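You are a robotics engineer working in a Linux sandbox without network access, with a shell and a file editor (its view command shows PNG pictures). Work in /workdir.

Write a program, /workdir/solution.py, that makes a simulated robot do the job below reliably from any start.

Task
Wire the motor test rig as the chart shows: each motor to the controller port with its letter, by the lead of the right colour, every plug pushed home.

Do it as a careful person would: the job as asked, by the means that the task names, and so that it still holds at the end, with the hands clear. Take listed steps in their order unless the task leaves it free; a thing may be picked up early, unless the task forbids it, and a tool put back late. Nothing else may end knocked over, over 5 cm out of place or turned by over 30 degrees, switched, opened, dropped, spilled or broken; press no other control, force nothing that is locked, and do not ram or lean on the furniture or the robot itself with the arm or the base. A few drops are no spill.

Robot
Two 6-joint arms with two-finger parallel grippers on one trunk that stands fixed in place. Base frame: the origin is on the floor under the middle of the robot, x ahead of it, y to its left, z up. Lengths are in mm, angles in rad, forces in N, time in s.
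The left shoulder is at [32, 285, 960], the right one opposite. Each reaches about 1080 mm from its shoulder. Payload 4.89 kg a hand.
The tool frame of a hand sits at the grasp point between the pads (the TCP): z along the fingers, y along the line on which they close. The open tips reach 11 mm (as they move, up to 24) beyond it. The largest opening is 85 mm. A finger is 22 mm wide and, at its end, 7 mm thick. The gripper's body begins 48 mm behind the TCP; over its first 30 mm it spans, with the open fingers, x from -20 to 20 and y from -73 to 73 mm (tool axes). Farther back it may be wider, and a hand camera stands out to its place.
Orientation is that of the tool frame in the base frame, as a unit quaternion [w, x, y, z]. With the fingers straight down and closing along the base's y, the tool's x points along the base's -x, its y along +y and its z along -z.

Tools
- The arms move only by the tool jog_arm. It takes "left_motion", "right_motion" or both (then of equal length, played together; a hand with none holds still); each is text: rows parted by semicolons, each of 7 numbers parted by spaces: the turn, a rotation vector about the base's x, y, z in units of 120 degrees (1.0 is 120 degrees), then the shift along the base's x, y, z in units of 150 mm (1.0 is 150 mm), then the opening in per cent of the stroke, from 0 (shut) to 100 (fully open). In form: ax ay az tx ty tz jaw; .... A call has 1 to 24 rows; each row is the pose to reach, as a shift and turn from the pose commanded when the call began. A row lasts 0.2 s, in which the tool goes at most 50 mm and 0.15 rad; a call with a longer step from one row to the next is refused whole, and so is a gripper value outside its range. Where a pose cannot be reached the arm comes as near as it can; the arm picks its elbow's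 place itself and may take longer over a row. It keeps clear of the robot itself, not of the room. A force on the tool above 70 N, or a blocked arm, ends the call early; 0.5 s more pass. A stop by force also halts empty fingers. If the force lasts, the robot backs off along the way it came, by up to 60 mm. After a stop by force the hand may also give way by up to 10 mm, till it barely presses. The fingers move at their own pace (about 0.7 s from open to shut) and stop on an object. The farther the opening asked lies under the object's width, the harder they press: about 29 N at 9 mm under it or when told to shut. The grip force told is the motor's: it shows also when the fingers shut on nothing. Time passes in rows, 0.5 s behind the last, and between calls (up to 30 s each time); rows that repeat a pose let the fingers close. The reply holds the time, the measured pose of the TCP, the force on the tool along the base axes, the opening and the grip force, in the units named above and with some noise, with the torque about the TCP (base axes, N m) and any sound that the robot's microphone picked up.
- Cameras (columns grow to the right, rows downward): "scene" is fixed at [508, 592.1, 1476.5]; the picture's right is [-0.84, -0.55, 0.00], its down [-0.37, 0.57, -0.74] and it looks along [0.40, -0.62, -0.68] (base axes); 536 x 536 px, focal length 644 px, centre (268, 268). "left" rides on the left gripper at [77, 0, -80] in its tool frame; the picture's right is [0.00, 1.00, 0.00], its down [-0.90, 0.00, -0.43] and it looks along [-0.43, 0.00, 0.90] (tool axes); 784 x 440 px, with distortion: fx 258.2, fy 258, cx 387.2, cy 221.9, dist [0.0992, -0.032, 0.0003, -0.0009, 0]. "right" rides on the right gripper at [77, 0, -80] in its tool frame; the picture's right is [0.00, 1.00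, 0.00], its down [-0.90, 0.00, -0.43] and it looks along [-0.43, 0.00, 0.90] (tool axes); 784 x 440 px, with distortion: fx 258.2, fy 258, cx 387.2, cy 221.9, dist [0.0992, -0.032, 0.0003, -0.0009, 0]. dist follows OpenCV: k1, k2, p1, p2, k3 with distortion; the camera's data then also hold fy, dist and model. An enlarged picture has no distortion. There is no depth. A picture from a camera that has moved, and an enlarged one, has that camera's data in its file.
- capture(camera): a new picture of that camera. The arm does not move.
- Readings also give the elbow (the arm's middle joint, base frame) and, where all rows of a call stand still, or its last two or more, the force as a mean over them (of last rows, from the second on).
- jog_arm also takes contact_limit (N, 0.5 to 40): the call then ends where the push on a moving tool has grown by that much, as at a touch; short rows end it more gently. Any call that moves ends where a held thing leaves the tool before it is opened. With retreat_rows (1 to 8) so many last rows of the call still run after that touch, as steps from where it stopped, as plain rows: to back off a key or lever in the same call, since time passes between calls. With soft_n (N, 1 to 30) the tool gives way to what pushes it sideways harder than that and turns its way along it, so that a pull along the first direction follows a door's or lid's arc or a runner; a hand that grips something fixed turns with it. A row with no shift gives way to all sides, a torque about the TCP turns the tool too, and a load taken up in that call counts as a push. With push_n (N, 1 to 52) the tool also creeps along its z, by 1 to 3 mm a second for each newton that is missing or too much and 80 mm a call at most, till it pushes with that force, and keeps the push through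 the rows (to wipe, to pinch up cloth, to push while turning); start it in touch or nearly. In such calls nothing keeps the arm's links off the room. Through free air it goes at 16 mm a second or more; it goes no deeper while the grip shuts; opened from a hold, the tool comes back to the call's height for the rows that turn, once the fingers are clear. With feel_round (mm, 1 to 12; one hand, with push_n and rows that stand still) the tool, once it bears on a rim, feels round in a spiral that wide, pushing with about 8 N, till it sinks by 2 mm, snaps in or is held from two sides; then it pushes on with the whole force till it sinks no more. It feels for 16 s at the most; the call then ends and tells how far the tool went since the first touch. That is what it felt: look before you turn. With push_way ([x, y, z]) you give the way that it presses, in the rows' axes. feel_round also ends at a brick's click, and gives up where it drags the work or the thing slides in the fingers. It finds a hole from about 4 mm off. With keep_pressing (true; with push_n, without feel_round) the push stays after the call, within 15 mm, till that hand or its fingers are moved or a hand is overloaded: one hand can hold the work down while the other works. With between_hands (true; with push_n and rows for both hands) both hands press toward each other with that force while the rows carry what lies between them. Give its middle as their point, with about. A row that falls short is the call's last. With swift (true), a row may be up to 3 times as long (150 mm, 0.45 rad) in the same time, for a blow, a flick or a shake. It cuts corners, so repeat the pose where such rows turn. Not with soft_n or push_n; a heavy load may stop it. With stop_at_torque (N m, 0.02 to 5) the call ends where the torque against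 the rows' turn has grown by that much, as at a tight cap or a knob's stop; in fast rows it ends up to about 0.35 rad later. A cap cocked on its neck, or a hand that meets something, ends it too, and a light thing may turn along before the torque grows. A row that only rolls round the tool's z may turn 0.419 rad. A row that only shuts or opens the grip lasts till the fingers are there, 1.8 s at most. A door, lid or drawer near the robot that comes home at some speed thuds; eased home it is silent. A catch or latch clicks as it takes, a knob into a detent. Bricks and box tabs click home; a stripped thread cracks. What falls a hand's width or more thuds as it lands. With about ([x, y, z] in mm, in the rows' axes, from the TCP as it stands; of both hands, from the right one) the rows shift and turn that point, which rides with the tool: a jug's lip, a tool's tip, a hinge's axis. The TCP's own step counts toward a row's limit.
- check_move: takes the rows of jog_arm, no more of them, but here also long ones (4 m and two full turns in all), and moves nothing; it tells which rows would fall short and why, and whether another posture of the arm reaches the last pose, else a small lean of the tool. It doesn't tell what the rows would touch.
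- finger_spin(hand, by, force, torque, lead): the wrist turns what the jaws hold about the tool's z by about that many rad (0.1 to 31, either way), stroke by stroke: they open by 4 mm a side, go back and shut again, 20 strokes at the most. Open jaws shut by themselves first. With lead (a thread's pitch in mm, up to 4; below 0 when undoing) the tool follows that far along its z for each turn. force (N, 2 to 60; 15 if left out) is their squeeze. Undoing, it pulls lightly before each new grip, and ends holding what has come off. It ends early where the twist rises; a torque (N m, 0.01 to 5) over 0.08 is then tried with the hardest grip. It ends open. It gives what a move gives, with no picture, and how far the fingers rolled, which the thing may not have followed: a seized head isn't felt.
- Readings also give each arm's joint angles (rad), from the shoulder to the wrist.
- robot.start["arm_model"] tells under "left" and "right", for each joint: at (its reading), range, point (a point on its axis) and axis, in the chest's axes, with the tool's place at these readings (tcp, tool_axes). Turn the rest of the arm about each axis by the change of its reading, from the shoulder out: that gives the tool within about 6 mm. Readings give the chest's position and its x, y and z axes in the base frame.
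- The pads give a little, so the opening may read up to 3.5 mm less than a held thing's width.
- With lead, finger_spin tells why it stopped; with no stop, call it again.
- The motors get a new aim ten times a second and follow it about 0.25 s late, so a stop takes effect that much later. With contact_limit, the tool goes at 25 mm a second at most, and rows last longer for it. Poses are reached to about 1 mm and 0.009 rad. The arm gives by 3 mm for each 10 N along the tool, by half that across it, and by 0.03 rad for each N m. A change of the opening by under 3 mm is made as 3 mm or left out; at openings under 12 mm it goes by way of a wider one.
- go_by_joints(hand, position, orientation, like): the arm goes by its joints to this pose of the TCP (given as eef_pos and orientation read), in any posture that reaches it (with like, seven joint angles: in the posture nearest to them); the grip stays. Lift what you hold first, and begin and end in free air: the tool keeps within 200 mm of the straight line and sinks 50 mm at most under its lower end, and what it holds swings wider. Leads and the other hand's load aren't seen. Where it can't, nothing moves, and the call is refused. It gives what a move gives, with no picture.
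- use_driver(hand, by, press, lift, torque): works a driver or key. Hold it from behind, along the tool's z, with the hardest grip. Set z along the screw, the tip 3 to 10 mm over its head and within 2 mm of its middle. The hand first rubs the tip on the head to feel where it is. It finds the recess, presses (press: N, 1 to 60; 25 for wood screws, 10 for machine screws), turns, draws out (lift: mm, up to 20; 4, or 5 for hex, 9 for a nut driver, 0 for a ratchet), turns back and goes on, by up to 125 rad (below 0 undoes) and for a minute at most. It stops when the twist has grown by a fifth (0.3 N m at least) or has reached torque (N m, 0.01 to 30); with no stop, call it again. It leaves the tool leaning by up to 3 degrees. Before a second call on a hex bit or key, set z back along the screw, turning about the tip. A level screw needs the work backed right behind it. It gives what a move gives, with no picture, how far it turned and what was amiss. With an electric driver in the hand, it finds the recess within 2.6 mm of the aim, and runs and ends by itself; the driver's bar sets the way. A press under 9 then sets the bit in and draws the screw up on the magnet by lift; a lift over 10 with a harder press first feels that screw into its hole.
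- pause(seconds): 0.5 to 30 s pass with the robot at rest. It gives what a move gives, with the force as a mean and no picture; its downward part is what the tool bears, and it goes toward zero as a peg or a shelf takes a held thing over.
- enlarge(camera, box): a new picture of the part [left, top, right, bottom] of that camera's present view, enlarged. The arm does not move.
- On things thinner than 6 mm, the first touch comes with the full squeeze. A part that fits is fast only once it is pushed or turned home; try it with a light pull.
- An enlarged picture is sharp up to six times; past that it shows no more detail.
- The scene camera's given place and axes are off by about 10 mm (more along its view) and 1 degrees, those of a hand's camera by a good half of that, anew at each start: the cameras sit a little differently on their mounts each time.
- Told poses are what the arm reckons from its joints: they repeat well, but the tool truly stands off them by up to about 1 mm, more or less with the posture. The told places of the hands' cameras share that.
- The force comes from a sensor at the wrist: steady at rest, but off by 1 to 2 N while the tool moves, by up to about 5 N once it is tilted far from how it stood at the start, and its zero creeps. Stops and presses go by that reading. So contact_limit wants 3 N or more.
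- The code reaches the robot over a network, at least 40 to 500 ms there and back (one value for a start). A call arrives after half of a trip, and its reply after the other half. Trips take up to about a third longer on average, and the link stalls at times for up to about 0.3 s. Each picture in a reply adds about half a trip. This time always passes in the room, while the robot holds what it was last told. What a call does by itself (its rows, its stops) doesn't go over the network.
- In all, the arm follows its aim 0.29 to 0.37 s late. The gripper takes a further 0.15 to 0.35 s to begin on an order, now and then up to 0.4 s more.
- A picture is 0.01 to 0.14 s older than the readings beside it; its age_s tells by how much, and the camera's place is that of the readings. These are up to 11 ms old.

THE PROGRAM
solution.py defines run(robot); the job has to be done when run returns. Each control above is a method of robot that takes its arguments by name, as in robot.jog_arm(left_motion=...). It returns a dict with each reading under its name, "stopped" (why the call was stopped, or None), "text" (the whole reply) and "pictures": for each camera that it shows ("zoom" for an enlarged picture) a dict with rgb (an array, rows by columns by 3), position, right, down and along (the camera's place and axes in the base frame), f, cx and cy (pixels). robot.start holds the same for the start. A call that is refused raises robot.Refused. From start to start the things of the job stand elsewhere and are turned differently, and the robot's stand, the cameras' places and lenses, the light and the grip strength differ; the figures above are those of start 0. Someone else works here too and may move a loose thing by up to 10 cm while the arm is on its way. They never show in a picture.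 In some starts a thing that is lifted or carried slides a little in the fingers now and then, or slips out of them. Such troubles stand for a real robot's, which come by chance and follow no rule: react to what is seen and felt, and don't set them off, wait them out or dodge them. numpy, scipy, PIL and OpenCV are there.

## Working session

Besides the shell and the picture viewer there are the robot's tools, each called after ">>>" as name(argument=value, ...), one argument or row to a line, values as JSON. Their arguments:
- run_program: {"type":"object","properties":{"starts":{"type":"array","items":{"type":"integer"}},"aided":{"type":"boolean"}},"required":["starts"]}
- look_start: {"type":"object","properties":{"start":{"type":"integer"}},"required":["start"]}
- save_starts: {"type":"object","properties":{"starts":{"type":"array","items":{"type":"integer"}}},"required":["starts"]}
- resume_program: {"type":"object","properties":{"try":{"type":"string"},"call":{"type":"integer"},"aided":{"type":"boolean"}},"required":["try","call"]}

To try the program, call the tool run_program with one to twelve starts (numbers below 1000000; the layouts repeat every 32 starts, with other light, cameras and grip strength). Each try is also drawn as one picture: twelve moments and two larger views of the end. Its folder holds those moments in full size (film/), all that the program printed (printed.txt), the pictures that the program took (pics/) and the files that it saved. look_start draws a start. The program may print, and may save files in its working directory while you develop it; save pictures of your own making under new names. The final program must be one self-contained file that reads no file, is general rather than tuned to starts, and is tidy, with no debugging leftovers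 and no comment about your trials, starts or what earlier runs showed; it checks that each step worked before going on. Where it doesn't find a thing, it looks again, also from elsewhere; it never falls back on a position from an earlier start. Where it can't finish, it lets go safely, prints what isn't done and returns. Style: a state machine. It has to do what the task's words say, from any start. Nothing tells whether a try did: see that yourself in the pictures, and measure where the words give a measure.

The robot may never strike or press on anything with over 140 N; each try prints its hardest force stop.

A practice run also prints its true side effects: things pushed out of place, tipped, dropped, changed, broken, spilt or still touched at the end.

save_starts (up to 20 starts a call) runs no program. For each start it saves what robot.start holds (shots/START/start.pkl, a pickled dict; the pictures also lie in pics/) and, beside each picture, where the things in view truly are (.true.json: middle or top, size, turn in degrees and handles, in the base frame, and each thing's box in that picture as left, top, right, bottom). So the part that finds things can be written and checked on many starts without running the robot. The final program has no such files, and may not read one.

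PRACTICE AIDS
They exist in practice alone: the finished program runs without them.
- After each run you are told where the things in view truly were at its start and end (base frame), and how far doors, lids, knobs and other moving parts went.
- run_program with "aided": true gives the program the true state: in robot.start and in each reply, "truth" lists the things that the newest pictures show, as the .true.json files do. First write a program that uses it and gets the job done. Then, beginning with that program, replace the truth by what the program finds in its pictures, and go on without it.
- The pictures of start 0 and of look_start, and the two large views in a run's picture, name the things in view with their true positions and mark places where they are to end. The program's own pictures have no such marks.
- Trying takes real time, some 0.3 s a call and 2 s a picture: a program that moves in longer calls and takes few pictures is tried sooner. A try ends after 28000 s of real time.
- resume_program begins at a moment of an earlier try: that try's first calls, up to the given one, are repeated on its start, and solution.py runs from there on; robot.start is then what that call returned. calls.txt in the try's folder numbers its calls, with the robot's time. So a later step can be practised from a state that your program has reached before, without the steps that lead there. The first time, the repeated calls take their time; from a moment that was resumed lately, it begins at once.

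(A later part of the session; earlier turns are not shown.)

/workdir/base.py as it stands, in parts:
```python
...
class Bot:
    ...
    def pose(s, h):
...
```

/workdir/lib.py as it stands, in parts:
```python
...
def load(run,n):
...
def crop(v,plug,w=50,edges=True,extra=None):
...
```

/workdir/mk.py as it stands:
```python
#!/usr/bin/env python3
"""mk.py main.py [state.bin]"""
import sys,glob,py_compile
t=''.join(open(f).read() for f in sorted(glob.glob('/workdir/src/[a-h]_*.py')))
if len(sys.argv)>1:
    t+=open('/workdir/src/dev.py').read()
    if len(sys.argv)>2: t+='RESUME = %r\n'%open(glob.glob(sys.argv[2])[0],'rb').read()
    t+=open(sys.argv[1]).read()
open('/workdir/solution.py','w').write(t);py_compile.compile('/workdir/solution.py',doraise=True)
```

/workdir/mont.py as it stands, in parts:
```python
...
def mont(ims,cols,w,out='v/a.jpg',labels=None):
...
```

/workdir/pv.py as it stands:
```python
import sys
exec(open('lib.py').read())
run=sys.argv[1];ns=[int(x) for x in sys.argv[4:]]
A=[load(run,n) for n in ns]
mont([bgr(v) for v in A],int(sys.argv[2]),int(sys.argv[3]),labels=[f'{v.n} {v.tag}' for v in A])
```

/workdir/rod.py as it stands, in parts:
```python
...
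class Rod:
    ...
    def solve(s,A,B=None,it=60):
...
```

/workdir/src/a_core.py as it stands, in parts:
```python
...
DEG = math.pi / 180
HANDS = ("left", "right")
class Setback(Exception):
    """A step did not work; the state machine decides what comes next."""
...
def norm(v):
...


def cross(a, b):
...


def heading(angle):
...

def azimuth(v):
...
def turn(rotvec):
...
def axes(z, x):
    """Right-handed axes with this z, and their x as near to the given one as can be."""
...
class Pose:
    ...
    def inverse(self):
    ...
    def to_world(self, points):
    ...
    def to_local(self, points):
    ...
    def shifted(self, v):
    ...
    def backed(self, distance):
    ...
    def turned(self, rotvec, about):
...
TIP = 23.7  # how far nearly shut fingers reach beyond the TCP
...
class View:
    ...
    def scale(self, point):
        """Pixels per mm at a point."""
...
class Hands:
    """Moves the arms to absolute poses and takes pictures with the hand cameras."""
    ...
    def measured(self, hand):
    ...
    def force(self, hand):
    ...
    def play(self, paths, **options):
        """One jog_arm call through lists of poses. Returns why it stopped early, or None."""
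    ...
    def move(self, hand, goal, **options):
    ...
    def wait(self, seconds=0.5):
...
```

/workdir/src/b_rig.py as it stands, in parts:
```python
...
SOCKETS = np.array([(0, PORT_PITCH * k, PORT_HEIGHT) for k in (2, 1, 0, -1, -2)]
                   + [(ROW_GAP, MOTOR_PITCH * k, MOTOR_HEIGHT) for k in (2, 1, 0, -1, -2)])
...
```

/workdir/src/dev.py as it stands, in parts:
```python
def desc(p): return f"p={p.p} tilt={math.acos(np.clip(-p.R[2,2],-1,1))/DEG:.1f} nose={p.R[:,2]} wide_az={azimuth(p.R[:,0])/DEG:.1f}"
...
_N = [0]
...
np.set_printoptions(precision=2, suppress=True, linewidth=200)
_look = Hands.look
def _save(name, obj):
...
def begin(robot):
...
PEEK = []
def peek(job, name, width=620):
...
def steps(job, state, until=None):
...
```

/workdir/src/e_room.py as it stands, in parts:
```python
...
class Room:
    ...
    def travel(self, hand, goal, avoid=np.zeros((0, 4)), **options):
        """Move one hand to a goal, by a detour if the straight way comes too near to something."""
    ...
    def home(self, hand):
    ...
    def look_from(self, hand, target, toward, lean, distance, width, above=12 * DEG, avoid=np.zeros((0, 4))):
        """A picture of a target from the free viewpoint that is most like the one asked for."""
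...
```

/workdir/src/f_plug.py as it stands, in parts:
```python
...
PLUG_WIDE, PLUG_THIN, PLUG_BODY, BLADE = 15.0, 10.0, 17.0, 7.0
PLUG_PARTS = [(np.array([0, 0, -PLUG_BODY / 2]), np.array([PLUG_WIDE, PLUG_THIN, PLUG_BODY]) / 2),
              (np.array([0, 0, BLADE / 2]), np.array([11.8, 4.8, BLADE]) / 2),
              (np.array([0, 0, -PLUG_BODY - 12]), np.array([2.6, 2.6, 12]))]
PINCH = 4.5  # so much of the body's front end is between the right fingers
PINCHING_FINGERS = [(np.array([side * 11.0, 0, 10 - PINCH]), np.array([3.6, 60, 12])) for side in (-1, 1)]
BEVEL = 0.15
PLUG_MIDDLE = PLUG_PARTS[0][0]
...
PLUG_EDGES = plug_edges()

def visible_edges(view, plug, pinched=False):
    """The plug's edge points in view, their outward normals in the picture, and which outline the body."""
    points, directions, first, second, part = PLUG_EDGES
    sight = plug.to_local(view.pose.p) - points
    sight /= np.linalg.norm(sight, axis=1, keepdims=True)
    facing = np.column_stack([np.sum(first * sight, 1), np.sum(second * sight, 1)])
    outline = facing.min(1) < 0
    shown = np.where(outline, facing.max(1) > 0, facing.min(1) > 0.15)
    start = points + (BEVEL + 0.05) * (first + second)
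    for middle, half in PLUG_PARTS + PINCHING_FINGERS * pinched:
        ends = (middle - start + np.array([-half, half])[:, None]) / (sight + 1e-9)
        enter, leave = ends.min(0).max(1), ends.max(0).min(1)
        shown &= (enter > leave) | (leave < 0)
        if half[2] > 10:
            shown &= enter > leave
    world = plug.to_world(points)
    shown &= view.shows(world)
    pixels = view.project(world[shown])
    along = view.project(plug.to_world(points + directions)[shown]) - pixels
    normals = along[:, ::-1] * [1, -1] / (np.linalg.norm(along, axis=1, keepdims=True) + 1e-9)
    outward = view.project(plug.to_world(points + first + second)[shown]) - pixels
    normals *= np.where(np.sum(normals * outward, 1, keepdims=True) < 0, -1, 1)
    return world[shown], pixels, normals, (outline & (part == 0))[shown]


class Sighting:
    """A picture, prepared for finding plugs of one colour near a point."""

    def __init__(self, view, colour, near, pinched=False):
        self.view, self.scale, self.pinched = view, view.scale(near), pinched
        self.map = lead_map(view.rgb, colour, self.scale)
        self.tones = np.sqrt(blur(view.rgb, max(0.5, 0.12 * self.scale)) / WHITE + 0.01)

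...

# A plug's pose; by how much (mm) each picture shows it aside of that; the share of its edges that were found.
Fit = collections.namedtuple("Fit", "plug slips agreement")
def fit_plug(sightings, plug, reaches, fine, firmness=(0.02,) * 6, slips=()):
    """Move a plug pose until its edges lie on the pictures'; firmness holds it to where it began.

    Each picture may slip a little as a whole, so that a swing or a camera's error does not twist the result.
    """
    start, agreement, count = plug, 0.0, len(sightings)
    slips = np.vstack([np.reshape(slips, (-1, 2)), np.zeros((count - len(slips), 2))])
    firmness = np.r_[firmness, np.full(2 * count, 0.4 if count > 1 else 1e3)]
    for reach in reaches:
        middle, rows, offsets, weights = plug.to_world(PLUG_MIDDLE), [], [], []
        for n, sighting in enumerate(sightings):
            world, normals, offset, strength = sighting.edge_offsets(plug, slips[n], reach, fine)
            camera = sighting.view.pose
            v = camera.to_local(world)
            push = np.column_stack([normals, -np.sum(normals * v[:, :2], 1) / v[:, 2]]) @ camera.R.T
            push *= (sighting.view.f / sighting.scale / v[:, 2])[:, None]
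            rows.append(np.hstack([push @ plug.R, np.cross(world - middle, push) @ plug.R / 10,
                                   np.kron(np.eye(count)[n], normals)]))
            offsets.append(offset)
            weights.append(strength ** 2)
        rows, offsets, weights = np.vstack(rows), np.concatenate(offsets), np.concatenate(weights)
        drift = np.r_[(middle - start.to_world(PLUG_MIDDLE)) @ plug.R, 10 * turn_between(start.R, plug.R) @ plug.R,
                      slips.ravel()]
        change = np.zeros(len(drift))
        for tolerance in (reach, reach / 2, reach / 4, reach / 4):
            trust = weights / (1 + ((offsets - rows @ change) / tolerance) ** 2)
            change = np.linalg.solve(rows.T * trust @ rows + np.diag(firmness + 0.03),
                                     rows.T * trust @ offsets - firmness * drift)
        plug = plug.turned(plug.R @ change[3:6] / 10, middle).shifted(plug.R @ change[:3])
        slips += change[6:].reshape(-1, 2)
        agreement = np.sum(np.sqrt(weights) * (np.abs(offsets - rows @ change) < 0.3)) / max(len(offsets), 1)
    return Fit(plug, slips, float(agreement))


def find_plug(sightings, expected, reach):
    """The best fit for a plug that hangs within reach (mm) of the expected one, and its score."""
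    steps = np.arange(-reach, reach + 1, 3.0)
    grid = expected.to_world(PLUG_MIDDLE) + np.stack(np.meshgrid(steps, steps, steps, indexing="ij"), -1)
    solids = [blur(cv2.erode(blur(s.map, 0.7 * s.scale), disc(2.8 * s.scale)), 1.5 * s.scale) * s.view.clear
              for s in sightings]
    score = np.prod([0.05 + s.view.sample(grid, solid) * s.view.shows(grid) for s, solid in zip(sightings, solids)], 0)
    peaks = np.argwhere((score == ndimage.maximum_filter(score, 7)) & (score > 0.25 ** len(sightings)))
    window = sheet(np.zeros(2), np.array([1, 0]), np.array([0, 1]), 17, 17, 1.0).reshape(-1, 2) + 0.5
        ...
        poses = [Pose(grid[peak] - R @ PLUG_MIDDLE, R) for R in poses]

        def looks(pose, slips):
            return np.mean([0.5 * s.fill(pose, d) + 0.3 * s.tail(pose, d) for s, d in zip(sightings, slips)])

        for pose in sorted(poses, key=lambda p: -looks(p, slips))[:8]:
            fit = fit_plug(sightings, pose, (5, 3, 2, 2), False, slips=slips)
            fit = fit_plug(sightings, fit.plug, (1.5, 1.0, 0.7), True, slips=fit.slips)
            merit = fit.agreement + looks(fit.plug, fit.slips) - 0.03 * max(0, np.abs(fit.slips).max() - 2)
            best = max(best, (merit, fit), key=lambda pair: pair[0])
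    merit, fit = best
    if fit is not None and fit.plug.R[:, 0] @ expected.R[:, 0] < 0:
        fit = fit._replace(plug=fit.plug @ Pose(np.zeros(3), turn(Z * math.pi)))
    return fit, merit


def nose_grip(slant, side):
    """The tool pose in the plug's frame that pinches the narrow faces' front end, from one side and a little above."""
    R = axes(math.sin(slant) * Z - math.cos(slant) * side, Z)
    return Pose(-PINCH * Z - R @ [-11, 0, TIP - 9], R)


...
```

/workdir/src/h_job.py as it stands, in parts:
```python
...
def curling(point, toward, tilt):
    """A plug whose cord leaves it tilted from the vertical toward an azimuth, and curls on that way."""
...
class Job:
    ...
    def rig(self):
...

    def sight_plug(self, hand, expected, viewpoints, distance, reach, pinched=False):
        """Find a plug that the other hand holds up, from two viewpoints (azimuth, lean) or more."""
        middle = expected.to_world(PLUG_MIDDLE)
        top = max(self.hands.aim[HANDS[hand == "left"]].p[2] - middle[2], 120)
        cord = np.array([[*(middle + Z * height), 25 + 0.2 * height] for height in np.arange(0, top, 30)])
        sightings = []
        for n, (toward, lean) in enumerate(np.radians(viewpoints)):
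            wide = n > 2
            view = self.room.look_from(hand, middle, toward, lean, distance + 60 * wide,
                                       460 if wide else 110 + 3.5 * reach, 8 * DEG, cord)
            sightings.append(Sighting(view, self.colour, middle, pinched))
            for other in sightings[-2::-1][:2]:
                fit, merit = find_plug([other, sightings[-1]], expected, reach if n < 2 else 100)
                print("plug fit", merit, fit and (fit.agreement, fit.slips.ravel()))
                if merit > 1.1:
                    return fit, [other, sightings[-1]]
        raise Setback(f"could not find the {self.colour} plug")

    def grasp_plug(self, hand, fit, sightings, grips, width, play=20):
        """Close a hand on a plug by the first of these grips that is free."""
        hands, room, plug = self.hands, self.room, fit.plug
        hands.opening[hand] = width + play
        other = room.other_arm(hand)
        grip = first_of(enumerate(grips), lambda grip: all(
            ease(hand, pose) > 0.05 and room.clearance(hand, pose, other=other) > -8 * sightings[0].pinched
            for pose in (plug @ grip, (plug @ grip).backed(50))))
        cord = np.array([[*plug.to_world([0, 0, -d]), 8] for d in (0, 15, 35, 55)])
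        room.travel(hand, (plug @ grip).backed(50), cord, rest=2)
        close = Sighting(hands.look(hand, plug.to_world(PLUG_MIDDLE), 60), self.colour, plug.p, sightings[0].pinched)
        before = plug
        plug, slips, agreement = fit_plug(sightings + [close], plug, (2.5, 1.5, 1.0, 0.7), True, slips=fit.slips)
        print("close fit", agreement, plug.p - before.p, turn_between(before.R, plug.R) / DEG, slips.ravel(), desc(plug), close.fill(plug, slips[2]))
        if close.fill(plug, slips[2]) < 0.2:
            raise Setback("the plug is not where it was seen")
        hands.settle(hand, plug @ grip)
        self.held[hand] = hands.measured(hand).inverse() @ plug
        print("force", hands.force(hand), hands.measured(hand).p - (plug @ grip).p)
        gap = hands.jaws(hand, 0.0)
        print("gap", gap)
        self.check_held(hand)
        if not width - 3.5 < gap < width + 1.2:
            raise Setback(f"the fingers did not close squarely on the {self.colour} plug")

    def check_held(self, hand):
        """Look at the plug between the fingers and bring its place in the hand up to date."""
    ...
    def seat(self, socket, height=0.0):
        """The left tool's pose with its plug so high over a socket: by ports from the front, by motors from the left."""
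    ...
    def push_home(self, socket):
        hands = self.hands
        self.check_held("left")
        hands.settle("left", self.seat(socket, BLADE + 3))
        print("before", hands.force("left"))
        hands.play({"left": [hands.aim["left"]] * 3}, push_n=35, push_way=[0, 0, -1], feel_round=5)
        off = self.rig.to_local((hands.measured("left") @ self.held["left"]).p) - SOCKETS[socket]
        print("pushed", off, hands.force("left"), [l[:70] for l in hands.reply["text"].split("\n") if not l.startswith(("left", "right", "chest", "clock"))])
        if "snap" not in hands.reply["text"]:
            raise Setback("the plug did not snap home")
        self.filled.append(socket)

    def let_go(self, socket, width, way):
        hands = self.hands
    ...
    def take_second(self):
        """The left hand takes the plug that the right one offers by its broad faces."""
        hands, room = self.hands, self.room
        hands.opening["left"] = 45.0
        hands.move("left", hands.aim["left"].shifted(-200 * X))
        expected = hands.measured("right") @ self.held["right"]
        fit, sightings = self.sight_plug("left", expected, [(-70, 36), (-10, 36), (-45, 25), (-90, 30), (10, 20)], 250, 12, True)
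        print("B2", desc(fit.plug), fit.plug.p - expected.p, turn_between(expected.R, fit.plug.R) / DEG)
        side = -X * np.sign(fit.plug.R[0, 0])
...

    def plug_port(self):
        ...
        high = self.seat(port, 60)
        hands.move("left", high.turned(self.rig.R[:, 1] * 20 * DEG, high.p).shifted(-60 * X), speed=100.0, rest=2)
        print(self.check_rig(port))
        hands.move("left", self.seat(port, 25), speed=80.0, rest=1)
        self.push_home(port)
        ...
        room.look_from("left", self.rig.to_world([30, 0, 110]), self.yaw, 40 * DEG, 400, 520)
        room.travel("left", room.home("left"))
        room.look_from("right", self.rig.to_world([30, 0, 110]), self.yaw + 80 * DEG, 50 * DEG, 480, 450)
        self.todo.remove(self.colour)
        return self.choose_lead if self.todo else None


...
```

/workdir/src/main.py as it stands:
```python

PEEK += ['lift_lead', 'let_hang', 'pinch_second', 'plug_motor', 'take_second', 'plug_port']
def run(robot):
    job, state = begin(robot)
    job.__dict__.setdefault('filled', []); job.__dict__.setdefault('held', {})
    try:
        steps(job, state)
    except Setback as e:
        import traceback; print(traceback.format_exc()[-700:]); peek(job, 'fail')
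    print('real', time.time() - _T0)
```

```bash
cd /workdir && cat > rod3.py <<'EOF'
exec(open('rod.py').read().split("if __name__=='__main__':\n    D")[0])
def plug(p,az): return Pose(p,axes(-Z,heading(az*DEG)))
def path(r,keys):
    for (a0,b0),(a1,b1) in zip(keys,keys[1:]):
        for f in np.linspace(0,1,9)[1:]:
            a,b=(np.array(u)*(1-f)+np.array(v)*f for u,v in ((a0,a1),(b0,b1)))
            r.solve(plug(a[:3],a[3]),plug(b[:3],b[3]))
def start(r,A,phi):
    # standing arch toward phi, untwisted
    r.d=np.zeros((N+1,3));a=azimuth(A.R[:,0]);ax=A.R@np.diag([1,-1,-1.]);loc=ax.T@cross(Z,heading(phi*DEG))
    r.d=np.array([Rotation.from_matrix(r.Q0[i].T@turn(loc*math.pi/(N+1))).as_rotvec() for i in range(N+1)])
    b=2*phi+180-a/DEG;r.solve(A,plug(A.p+130*heading(phi*DEG)+[0,0,-20],b),200);return b
import sys
for kw in (dict(L=288,lg=72,mp=20,r=.5,al=.5,wid=50,tot=220),dict(L=288,lg=62,mp=20,r=1,al=1,wid=35,tot=200)):
  print(kw)
  for a,k in ((180,2),(0,2),(180,1),(0,1),(180,3),(0,3)):
    out=[]
    for p,m in ((1,9),(3,8),(0,7),(4,6),(2,5)):
        r=Rod(**kw);M=SOCKETS[m];A=plug(M,a);b=start(r,A,-140)
        # T = a+b-2phi-180 ; wanted T(k) = -180k-2phi
        bt=b+(-180*k+280);aa=[*M,a];off=[-70,M[1]-110,105,bt]
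        path(r,[(aa,[*(M+130*heading(-140*DEG)+[0,0,-20]),b]),(aa,off),(aa,[-72,SOCKETS[p,1],100,bt]),(aa,[*SOCKETS[p],bt])])
        P=r.P;out.append(f"x{P[:,0].min():4.0f}..{P[:,0].max():3.0f} y{P[:,1].min():4.0f}..{P[:,1].max():4.0f} z{P[:,2].max():3.0f}")
    print(f'a={a:3} k={k} b={bt%360:3.0f}',' | '.join(out))
EOF
time python3 rod3.py
```

```text
{'L': 288, 'lg': 72, 'mp': 20, 'r': 0.5, 'al': 0.5, 'wid': 50, 'tot': 220}
a=180 k=2 b=  0 x -20.. 60 y-114..  36 z172 | x -13.. 66 y -57..  20 z175 | x -42.. 60 y -19..  72 z168 | x -30.. 60 y -72..  57 z171 | x -36.. 60 y  -0.. 114 z170
a=  0 k=2 b=180 x  -0..101 y-114..  43 z123 | x -30.. 60 y-136.. -36 z143 | x   0.. 75 y   0.. 111 z173 | x -49.. 60 y -72..  66 z136 | x -50.. 60 y  -0.. 129 z141
a=180 k=1 b=180 x -35.. 60 y-117..  36 z136 | x   0.. 64 y-145.. -36 z154 | x -18.. 60 y -57..  72 z142 | x   0..105 y -74..  57 z148 | x   0..106 y  -9.. 114 z151
a=  0 k=1 b=  0 x   0.. 90 y-114..  44 z130 | x  -9.. 62 y-144.. -36 z147 | x  -4.. 71 y   0.. 121 z152 | x -48.. 60 y -72..  57 z148 | x -50.. 60 y   0.. 114 z152
a=180 k=3 b=180 x  -0..103 y-114..  36 z144 | x   0.. 85 y -57..  39 z162 | x   0..102 y   0.. 106 z158 | x -35.. 60 y -72..  71 z137 | x -33.. 60 y  -0.. 139 z138
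a=  0 k=3 b=  0 x -46.. 60 y-114..  36 z143 | x  -0.. 80 y -57..  41 z156 | x -48.. 60 y -14..  72 z164 | x   0.. 90 y -92..  57 z134 | x   0.. 88 y -29.. 114 z137
{'L': 288, 'lg': 62, 'mp': 20, 'r': 1, 'al': 1, 'wid': 35, 'tot': 200}
a=180 k=2 b=  0 x -52.. 60 y-114..  36 z116 | x -17.. 60 y-156.. -36 z111 | x -43.. 60 y -58..  72 z114 | x   0..114 y -79..  57 z106 | x   0..113 y -19.. 114 z106
a=  0 k=2 b=180 x   0.. 60 y-114..  36 z103 | x  -0.. 60 y-152.. -36 z104 | x   0.. 77 y   0..  72 z 99 | x   0.. 60 y -72..  57 z102 | x   0.. 60 y   0.. 114 z102
a=180 k=1 b=180 x -24.. 60 y-114..  36 z111 | x   0.. 60 y-153.. -36 z112 | x -19.. 60 y -42..  72 z112 | x   0..124 y -72..  57 z106 | x   0..127 y  -0.. 114 z107
a=  0 k=1 b=  0 x   0.. 84 y-114..  36 z103 | x   0.. 60 y -57..  54 z103 | x  -0.. 86 y   0..  98 z103 | x -60.. 60 y -72..  57 z104 | x -63.. 60 y   0.. 114 z104
a=180 k=3 b=180 x   0..118 y-114..  36 z106 | x   0..108 y -57..  38 z111 | x   0..130 y   0..  92 z108 | x -27.. 60 y -72..  57 z111 | x -28.. 60 y  -0.. 114 z111
a=  0 k=3 b=  0 x -55.. 60 y-114..  36 z104 | x -43.. 60 y-134.. -36 z103 | x -66.. 60 y -28..  72 z104 | x   0.. 87 y -72..  57 z103 | x   0.. 89 y  -0.. 114 z103
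real	0m14.286s
user	0m13.999s
sys	0m0.089s
```

```bash
cd /workdir && cat >> src/dev.py <<'EOF'
def resync(job, robot):
    h = job.hands; h.reply = robot.start
    for k in HANDS: h.aim[k] = h.measured(k)
def said(job): return [l[:90] for l in job.hands.reply["text"].split("\n") if not l.startswith(("left", "right", "chest", "clock"))]
EOF
cat > src/probe6.py <<'EOF'

def run(robot):
    job, state = begin(robot); resync(job, robot); h = job.hands; socket = 1; _N[0] = 100
    def off(t): print(t, job.rig.to_local((h.measured("left") @ job.held["left"]).p) - SOCKETS[socket], h.force("left"), h.reply['left_ft_torque'], said(job))
    h.wait(); off('start')
    job.check_held('left')
    h.play({"left": [h.aim["left"]] * 3}, push_n=35, push_way=[0, 0, -1]); off('35')
    job.check_held('left')
    h.play({"left": [h.aim["left"]] * 3}, push_n=48, push_way=[0, 0, -1]); off('48')
    job.check_held('left')
    job.let_go(socket, PLUG_THIN, -h.aim["left"].R[:, 2])
    h.move("left", h.aim["left"].backed(100), speed=80.0)
    job.room.look_from("left", job.rig.to_world([30, 0, 110]), job.yaw, 40 * DEG, 400, 520)
    job.room.look_from("left", job.rig.to_world([30, 0, 110]), job.yaw - 80 * DEG, 40 * DEG, 400, 420)
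    peek(job, 'end')
EOF
./mk.py src/probe6.py runs/022_start13/state_088_plug_port.bin
```

```text
(no output)
```

>>> resume_program(
  try="022_start13",
  call=95,
)

```text
start 13: the program ran to its end; ended at 236 s after 15 calls; force stops 0; side effects: none; picture: runs/023_start13/film.png
truly, at the start (base frame, mm): red lead middle [933.0, 142.0, 752.0]; red plug middle [1026.0, 148.0, 755.0], turned -6.0 degrees; red plug middle [1022.0, 114.0, 755.0], turned 8.0 degrees; green lead middle [932.0, 48.0, 752.0]; green plug middle [1021.0, 78.0, 755.0], turned 1.0 degrees; green plug middle [1026.0, 44.0, 755.0], turned 14.0 degrees; blue lead middle [798.0, -48.0, 752.0]; blue plug middle [890.0, -35.0, 755.0], turned -6.0 degrees; blue plug middle [889.0, -69.0, 755.0], turned 4.0 degrees; yellow lead middle [943.0, -106.0, 753.0]; yellow plug middle [1024.0, -61.0, 755.0], turned -162.0 degrees; yellow plug middle [1034.0, -93.0, 755.0], turned 167.0 degrees; white lead middle [848.0, -126.0, 752.0]; white plug middle [942.0, -122.0, 755.0], turned -11.0 degrees; white plug middle [937.0, -155.0, 755.0], turned 1.0 degrees; motor test rig middle [878.0, 337.0, 783.0], turned -86.0 degrees
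truly, at the end (base frame, mm): red lead middle [933.0, 142.0, 752.0]; red plug middle [1026.0, 148.0, 755.0], turned -6.0 degrees; red plug middle [1022.0, 114.0, 755.0], turned 8.0 degrees; green lead middle [846.0, 286.0, 878.0]; green plug middle [910.0, 226.0, 822.0], turned 92.0 degrees; green plug middle [839.0, 371.0, 798.0], turned 94.0 degrees; blue lead middle [798.0, -48.0, 752.0]; blue plug middle [890.0, -34.0, 755.0], turned -125.0 degrees; blue plug middle [889.0, -69.0, 755.0], turned 4.0 degrees; yellow lead middle [943.0, -106.0, 753.0]; yellow plug middle [1024.0, -61.0, 755.0], turned -162.0 degrees; yellow plug middle [1034.0, -93.0, 755.0], turned 167.0 degrees; white lead middle [848.0, -126.0, 752.0]; white plug middle [942.0, -122.0, 755.0], turned -11.0 degrees; white plug middle [937.0, -155.0, 755.0], turned 1.0 degrees; motor test rig middle [878.0, 337.0, 783.0], turned -86.0 degrees
resumed plug_port [ 46.3 262.2 -60.9] [ 0.   0.3 -0.2]
start [-2.09  0.04  2.2 ] [0.3 0.  3.5] [-0.01, 0.13, 0.01] []
held 0.6152591309204948 [ 1.2  -0.11  1.14] [ 0.07 -0.07 -0.  ]
35 [-1.86 -0.01  2.03] [-4.7 -1.1 30.5] [0.03, 0.11, 0.14] []
held 0.6191619281493757 [ 0.99 -0.02  0.94] [ 0.07 -0.02  0.03]
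48 [-0.02  0.31 -1.25] [-0.1  0.7 40.3] [-0.09, -0.3, 0.0] ['heard: snap']
held 0.3454973895100596 [ 1.89  0.29 -0.54] [ 0.11 -0.08  0.09]
backed True [-0.5 -0.1  1.7]
```

```bash
cd /workdir && python3 pv.py 023_start13 3 560 101 103 104 105 106 && python3 -c "
import cv2,numpy as np,glob
a=cv2.imread('v/a.jpg');b=cv2.imread(glob.glob('runs/023_start13/peek*')[0]);h=b.shape[0];b=cv2.resize(b[int(.3*h):int(.86*h)],(560,314));a[-314:,-560:]=b;cv2.imwrite('v/a.jpg',a)"; cat runs/023_start13/moves.txt | cut -c1-300
```

```text
#91 214.9 rt197 run<<module><_run_code<_run_module_as_main left 3 [825.8 369.9 821.6] [825.5 369.8 821.2] F [-4.7 -1.1 30.5] gap 9.9 {'push_n': 35, 'push_way': [0, 0, -1]}  
#93 217.6 rt203 run<<module><_run_code<_run_module_as_main left 3 [825.5 369.8 821.2] [826.8 370.3 817.7] F [-0.1  0.7 40.3] gap 9.9 {'push_n': 48, 'push_way': [0, 0, -1]}  ['heard: snap']
#95 221.3 rt211 jaws<let_go<run<<module> left 3 [826.8 370.3 817.7] [826.8 370.4 817.6] F [0.5 0.3 0.4] gap 20.8   
#96 223.0 rt212 feel<let_go<run<<module> left 10 [790.5 367.6 844.1] [822.6 369.6 803.8] F [-0.5 -0.1  1.7] gap 20.8 {'contact_limit': 4.0} stopped in row 3 (left hand): the force on the tool changed by as much as was asked; the commanded pose now lies on the row's line, as far along as the tool got
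#98 226.6 rt217 go<move<run<<module> left 8 [743.6 364.  864.8] [743.4 364.  864.3] F [0.6 0.2 0.3] gap 20.8   
#99 229.6 rt219 go<move<travel<look_from left 9 [ 661.   321.5 1084. ] [ 661.2  321.3 1084.1] F [0.  0.3 0.3] gap 20.8   
#101 234.4 rt224 go<move<travel<look_from left 14 [ 819.6  542.  1084. ] [ 819.8  542.1 1084.1] F [ 0.3 -0.4  0.6] gap 20.8   
```

View /workdir/v/a.jpg

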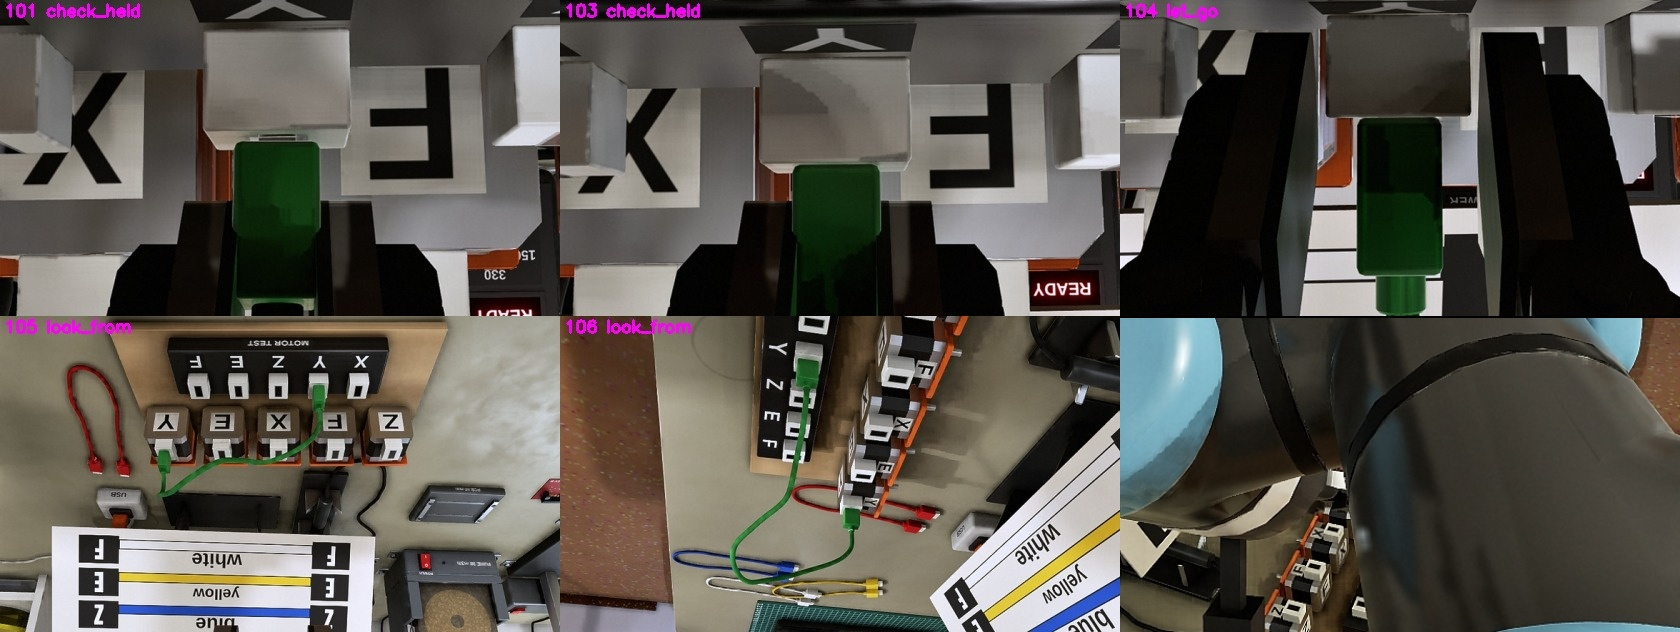

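```bash
cd /workdir && python3 - <<'EOF'
t=open('src/f_plug.py').read()
t=t.replace("PINCHING_FINGERS = [(np.array([side * 11.0, 0, 10 - PINCH]), np.array([3.6, 60, 12])) for side in (-1, 1)]",
"PINCHING_FINGERS = [(np.array([side * 11.0, 0, 6.5 - PINCH]), np.array([3.6, 60, 12])) for side in (-1, 1)]")
t=t.replace("""        agreement = np.sum(np.sqrt(weights) * (np.abs(offsets - rows @ change) < 0.3)) / max(len(offsets), 1)
    return Fit(plug, slips, float(agreement))""","""        found = np.split(np.sqrt(weights) * (np.abs(offsets - rows @ change) < 0.3), ends[:-1])
    return Fit(plug, slips, np.array([part.sum() / max(len(part), 1) for part in found]))""")
t=t.replace("""        rows, offsets, weights = np.vstack(rows),""","""        ends = np.cumsum([len(offset) for offset in offsets])
        rows, offsets, weights = np.vstack(rows),""")
t=t.replace("start, agreement, count = plug, 0.0, len(sightings)","start, count = plug, len(sightings)")
t=t.replace("merit = fit.agreement + looks","merit = fit.agreement.mean() + looks")
t=t.replace("the share of its edges that were found.","the share of its edges found in each.")
open('src/f_plug.py','w').write(t)
EOF
cat > k5.py <<'EOF'
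exec(open('t8.py').read().split("if __name__")[0])
job=state('runs/022_start13/state_073_take_second.bin');h=job.hands
e=h.measured('right')@job.held['right']
S=[Sighting(load('022_start13',n),'green',e.p,True) for n in (23,24,25)]
f,m=find_plug(S[:2],e,12);print(m,f.agreement,desc(f.plug))
g=fit_plug(S,f.plug,(2.5,1.5,1,.7),True,slips=f.slips);print(g.agreement,desc(g.plug),g.slips.ravel())
g2=fit_plug(S,f.plug,(1,.7),True,slips=f.slips);print(g2.agreement,desc(g2.plug),g2.slips.ravel())
ims=[]
for s in S:
    ims.append(crop(s.view,f.plug,40,False,visible_edges(s.view,f.plug,True)[0]))
ims.append(crop(S[2].view,f.plug,40,False,visible_edges(S[2].view,g.plug,True)[0]))
mont(ims,4,400)
EOF
python3 k5.py
```

```text
0.9273492474631411 [0.   0.91] p=[789.6  106.09 852.7 ] tilt=3.0 nose=[ 0.05  0.02 -1.  ] wide_az=-8.8
[0.   0.9  0.67] p=[788.69 106.13 853.19] tilt=1.2 nose=[-0.02  0.01 -1.  ] wide_az=-9.7 [-0.   -0.    0.05 -0.08 -0.04  0.1 ]
[0.   0.9  0.75] p=[789.52 105.85 852.87] tilt=3.4 nose=[ 0.06 -0.   -1.  ] wide_az=-8.7 [ 0.   -0.   -0.01 -0.06  0.01  0.06]
```

```bash
cd /workdir && python3 - <<'EOF'
t=open('src/f_plug.py').read()
a=t.index("PINCHING_FINGERS =");b=t.index("BEVEL =")
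t=t[:a]+t[b:]
a=t.index("def visible_edges(");b=t.index("    world = plug.to_world(points)")
t=t[:a]+'''def finger_boxes(tool, gap):
    """Frames and half sizes of a hand's two finger ends, with a little to spare."""
    return [(tool @ Pose([0, side * (gap / 2 + 4), TIP - 24], np.eye(3)), np.array([12.2, 3.7, 25.2])) for side in (-1, 1)]


def crossing(start, way, half):
    """How far from their starts lines enter and leave a box round the origin."""
    ends = (np.array([-half, half])[:, None] - start) / (way + 1e-9)
    return ends.min(0).max(1), ends.max(0).min(1)


def visible_edges(view, plug, fingers=()):
    """The plug's edge points in view, their outward normals in the picture, and which outline the body."""
    points, directions, first, second, part = PLUG_EDGES
    sight = plug.to_local(view.pose.p) - points
    sight /= np.linalg.norm(sight, axis=1, keepdims=True)
    facing = np.column_stack([np.sum(first * sight, 1), np.sum(second * sight, 1)])
    outline = facing.min(1) < 0
    shown = np.where(outline, facing.max(1) > 0, facing.min(1) > 0.15)
    start = points + (BEVEL + 0.05) * (first + second)
    for frame, half in [(plug @ Pose(middle, np.eye(3)), half) for middle, half in PLUG_PARTS] + list(fingers):
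        enter, leave = crossing(frame.to_local(plug.to_world(start)), sight @ plug.R.T @ frame.R, half)
        shown &= (enter > leave) | (leave < 0)
    enter, leave = crossing(start - PLUG_PARTS[2][0], sight, PLUG_PARTS[2][1])
    shown &= enter > leave
'''+t[b:]
t=t.replace("near, pinched=False):","near, fingers=()):").replace("self.view, self.scale, self.pinched = view, view.scale(near), pinched","self.view, self.scale, self.fingers = view, view.scale(near), fingers").replace("self.pinched","self.fingers")
open('src/f_plug.py','w').write(t)
EOF
sed -i "s/e.p,True)/e.p,FB)/; s/f.plug,True)/f.plug,FB)/; s/g.plug,True)/g.plug,FB)/; s/^S=/FB=finger_boxes(h.measured('right'),15)\nS=/" k5.py; python3 k5.py
```

```text
1.4625082269863525 [0.71 0.81] p=[788.37 106.31 853.27] tilt=2.5 nose=[-0.04  0.02 -1.  ] wide_az=-13.0
[0.69 0.82 0.64] p=[788.26 106.19 853.63] tilt=2.6 nose=[-0.04  0.02 -1.  ] wide_az=-13.1 [ 0.25 -0.39 -0.03 -0.3  -0.38  0.52]
[0.71 0.81 0.68] p=[788.42 106.11 853.22] tilt=2.4 nose=[-0.04  0.02 -1.  ] wide_az=-13.0 [ 0.15 -0.13  0.03 -0.03 -0.26  0.04]
```

View /workdir/v/a.jpg

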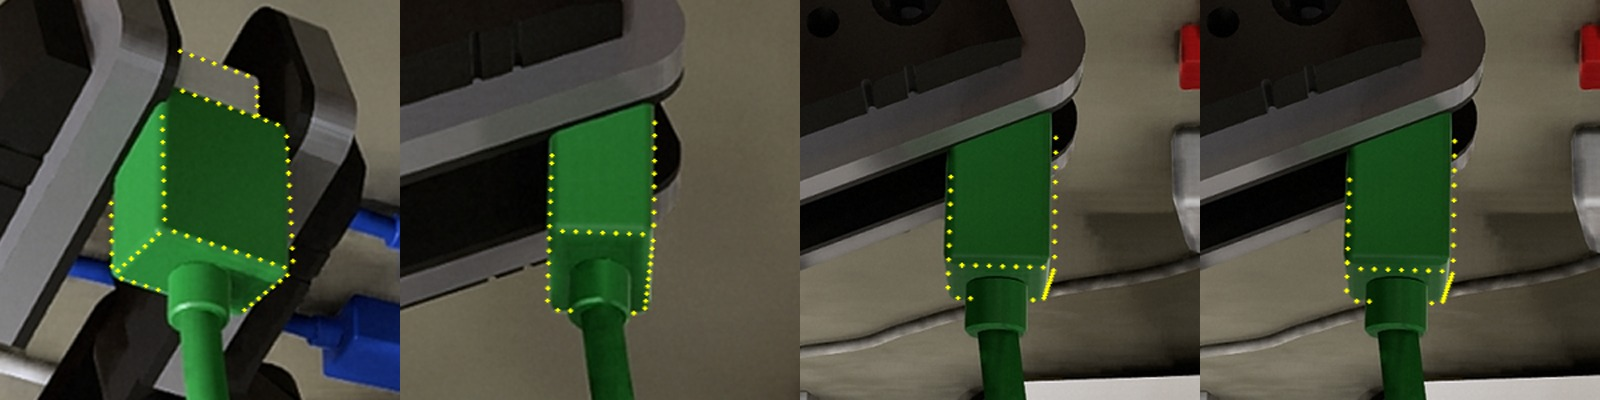

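```bash
cd /workdir && python3 - <<'EOF'
t=open('src/f_plug.py').read()
t=t.replace('''def nose_grip(slant, side):''','''def squared(plug, across):
    """A plug turned so that the faces nearest to being square to a direction are so exactly."""
    shares = across @ plug.R
    axis = np.abs(shares).argmax()
    return plug.turned(cross(plug.R[:, axis] * np.sign(shares[axis]), across), plug.to_world(PLUG_MIDDLE))


def nose_grip(slant, side):''')
t=t.replace('''    merit, fit = best
    if fit is not None and fit.plug.R[:, 0] @ expected.R[:, 0] < 0:
        fit = fit._replace(plug=fit.plug @ Pose(np.zeros(3), turn(Z * math.pi)))
    return fit, merit
''','''    merit, fit = best
    if fit is not None:
        flip = Pose(np.zeros(3), turn(Z * math.pi * (fit.plug.R[:, 0] @ expected.R[:, 0] < 0)))
        fit = fit_plug(sightings, fit.plug @ flip, (1.0, 0.7, 0.7), True, slips=fit.slips)
    return fit, merit
''')
open('src/f_plug.py','w').write(t)
EOF
cat >> k5.py <<'EOF'
print('exp',desc(e))
p=squared(f.plug,h.measured('right').R[:,1]);print(desc(p))
g=fit_plug(S,p,(1.5,1,.7),True,(.02,)*4+(200,200),slips=f.slips);print(g.agreement,desc(g.plug),g.slips.ravel())
g=fit_plug(S,p,(1.5,1,.7),True,slips=f.slips);print(g.agreement,desc(g.plug),g.slips.ravel())
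EOF
python3 k5.py
```

```text
1.4625082269863525 [0.71 0.81] p=[788.38 106.34 853.25] tilt=2.6 nose=[-0.04  0.02 -1.  ] wide_az=-13.1
[0.71 0.81 0.64] p=[788.26 106.18 853.63] tilt=2.6 nose=[-0.04  0.02 -1.  ] wide_az=-13.1 [ 0.26 -0.39 -0.03 -0.3  -0.38  0.52]
[0.71 0.81 0.68] p=[788.42 106.11 853.22] tilt=2.4 nose=[-0.04  0.02 -1.  ] wide_az=-13.0 [ 0.15 -0.12  0.03 -0.03 -0.26  0.04]
exp p=[789.32 105.97 852.78] tilt=0.2 nose=[-0.  0. -1.] wide_az=-10.0
p=[788.72 106.27 853.24] tilt=0.9 nose=[ 0.    0.02 -1.  ] wide_az=-10.2
[0.59 0.72 0.71] p=[789.03 106.21 853.36] tilt=1.0 nose=[ 0.    0.02 -1.  ] wide_az=-10.2 [-0.01 -0.19  0.02  0.12 -0.11  0.03]
[0.7  0.88 0.74] p=[788.47 106.34 853.16] tilt=2.9 nose=[-0.04  0.03 -1.  ] wide_az=-10.3 [ 0.05  0.03  0.07 -0.02 -0.08 -0.03]
```

```bash
cd /workdir && python3 - <<'EOF'
t=open('src/f_plug.py').read()
t=t.replace('''        flip = Pose(np.zeros(3), turn(Z * math.pi * (fit.plug.R[:, 0] @ expected.R[:, 0] < 0)))
        fit = fit_plug(sightings, fit.plug @ flip, (1.0, 0.7, 0.7), True, slips=fit.slips)
''','''        flip = Pose(np.zeros(3), turn(Z * math.pi * (fit.plug.R[:, 0] @ expected.R[:, 0] < 0)))
        fit = polish(sightings, fit._replace(plug=fit.plug @ flip))
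''')
t=t.replace('''def find_plug(''','''def polish(sightings, fit, reaches=(1.0, 0.7, 0.7, 0.5)):
    """The best of several fits that begin a little turned about the plug's axis."""
    fits = [fit_plug(sightings, fit.plug @ Pose(np.zeros(3), turn(Z * spin * DEG)), reaches, True, slips=fit.slips)
            for spin in (0, -4, 4, -9, 9)]
    return max(fits, key=lambda fit: fit.agreement.mean())


def find_plug(''')
open('src/f_plug.py','w').write(t)
EOF
cat > k5.py <<'EOF'
exec(open('t8.py').read().split("if __name__")[0])
job=state('runs/022_start13/state_073_take_second.bin');h=job.hands
e=h.measured('right')@job.held['right'];FB=finger_boxes(h.measured('right'),15)
def go(run,ns,e,FB=(),c='green',reach=15):
    S=[Sighting(load(run,n),c,e.p,FB) for n in ns];t=time.time()
    f,m=find_plug(S[:2],e,reach);print(run,round(m,2),f.agreement,desc(f.plug),round(time.time()-t,1))
    g=polish(S,f,(2.0,1.2,.7,.5));print('         ',g.agreement,desc(g.plug),g.slips.ravel())
go('022_start13',(23,24,25),e,FB)
go('022_start13',(16,17,18),curling([829,33,940],0,0))
go('021_start13',(12,13,14),curling([869,-75,904],-100*DEG,-10*DEG))
go('018_start13',(12,13,14),curling([882,-58,899],35*DEG,-10*DEG))
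EOF
python3 k5.py
```

```text
022_start13 1.46 [0.72 0.85] p=[788.36 106.64 853.27] tilt=3.6 nose=[-0.04  0.04 -1.  ] wide_az=-10.4 0.2
          [0.73 0.87 0.76] p=[788.43 106.49 853.2 ] tilt=3.3 nose=[-0.04  0.04 -1.  ] wide_az=-9.7 [ 0.02  0.08  0.1  -0.01 -0.07 -0.04]
022_start13 1.44 [0.8  0.82] p=[829.61  33.22 940.44] tilt=4.8 nose=[ 0.07  0.04 -1.  ] wide_az=4.4 0.2
          [0.78 0.85 0.67] p=[830.03  33.6  940.27] tilt=4.8 nose=[ 0.07  0.04 -1.  ] wide_az=4.8 [ 0.35  0.09 -0.09 -0.27 -0.44  0.08]
021_start13 1.51 [0.79 0.82] p=[869.44 -75.46 904.13] tilt=9.6 nose=[-0.07 -0.15 -0.99] wide_az=-100.9 0.2
          [0.78 0.82 0.78] p=[869.16 -75.25 904.36] tilt=9.5 nose=[-0.07 -0.15 -0.99] wide_az=-100.3 [ 0.06 -0.09 -0.11  0.13  0.03 -0.08]
018_start13 1.5 [0.79 0.74] p=[882.52 -58.98 898.56] tilt=11.2 nose=[ 0.17  0.1  -0.98] wide_az=39.0 0.2
          [0.81 0.74 0.79] p=[882.25 -58.64 898.71] tilt=11.2 nose=[ 0.17  0.1  -0.98] wide_az=38.8 [ 0.04  0.   -0.22  0.23  0.02 -0.3 ]
```

```bash
cd /workdir && python3 - <<'EOF'
t=open('src/h_job.py').read()
t=t.replace("def sight_plug(self, hand, expected, viewpoints, distance, reach, pinched=False):","def sight_plug(self, hand, expected, viewpoints, distance, reach, fingers=()):")
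t=t.replace("Sighting(view, self.colour, middle, pinched)","Sighting(view, self.colour, middle, fingers)")
t=t.replace("-8 * sightings[0].pinched","-8 * bool(sightings[0].fingers)").replace("sightings[0].pinched","sightings[0].fingers")
t=t.replace("plug, slips, agreement = fit_plug(sightings + [close], plug, (2.5, 1.5, 1.0, 0.7), True, slips=fit.slips)","plug, slips, agreement = polish(sightings + [close], fit, (2.0, 1.2, 0.7, 0.5))")
t=t.replace("250, 12, True)","250, 12,\n                                         finger_boxes(hands.measured(\"right\"), PLUG_WIDE))")
t=t.replace('''        self.held[hand] = hands.measured(hand).inverse() @ plug
        print("force"''','''        held = squared(hands.measured(hand).inverse() @ plug, Y)
        self.held[hand] = held.shifted(-held.to_world(PLUG_MIDDLE)[1] * Y)
        print("force"''')
t=t.replace('''        hands.play({"left": [hands.aim["left"]] * 3}, push_n=35, push_way=[0, 0, -1], feel_round=5)
        off = self.rig.to_local((hands.measured("left") @ self.held["left"]).p) - SOCKETS[socket]
        print("pushed", off, hands.force("left"), [l[:70] for l in hands.reply["text"].split("\\n") if not l.startswith(("left", "right", "chest", "clock"))])
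        if "snap" not in hands.reply["text"]:
            raise Setback("the plug did not snap home")
        self.filled.append(socket)
''','''        for force, spiral in ((42, 5), (52, 2)):
            hands.play({"left": [hands.aim["left"]] * 3}, push_n=force, push_way=[0, 0, -1], feel_round=spiral)
            off = self.rig.to_local((hands.measured("left") @ self.held["left"]).p) - SOCKETS[socket]
            print("pushed", off, hands.force("left"), said(self))
            if "snap" in hands.reply["text"]:
                self.filled.append(socket)
                return
        raise Setback("the plug did not snap home")
''')
t=t.replace('''high.p).shifted(-60 * X), speed=100.0, rest=2)''','''high.p).shifted(self.rig.R @ [-60, -18, 0]), speed=100.0, rest=2)''')
t=t.replace('''hands.move("left", self.seat(port, 25), speed=80.0, rest=1)''','''hands.move("left", self.seat(port, 18).shifted(-25 * self.rig.R[:, 0]), speed=80.0)
        hands.move("left", self.seat(port, 15), speed=60.0, rest=1)''')
t=t.replace('''        room.travel("left", room.home("left"))
        room.look_from("right", self.rig.to_world([30, 0, 110]), self.yaw + 80 * DEG, 50 * DEG, 480, 450)
''','''        room.travel("left", room.home("left"))
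''')
open('src/h_job.py','w').write(t)
t=open('src/dev.py').read()
t=t.replace("_look = Hands.look","""say = print
def print(*a, file=None):
    with open('log.txt', 'a') as f: say(*a, file=file or f)
_look = Hands.look""")
open('src/dev.py','w').write(t)
EOF
cat > src/main.py <<'EOF'

PEEK += ['plug_port']
def run(robot):
    job, state = begin(robot)
    try:
        steps(job, state)
    except Setback as e:
        import traceback; print(traceback.format_exc()[-700:]); peek(job, 'fail'); say('SETBACK', job.colour, e)
    say('todo', job.todo, 'real', round(time.time() - _T0))
EOF
./mk.py src/main.py
```

```text
(no output)
```

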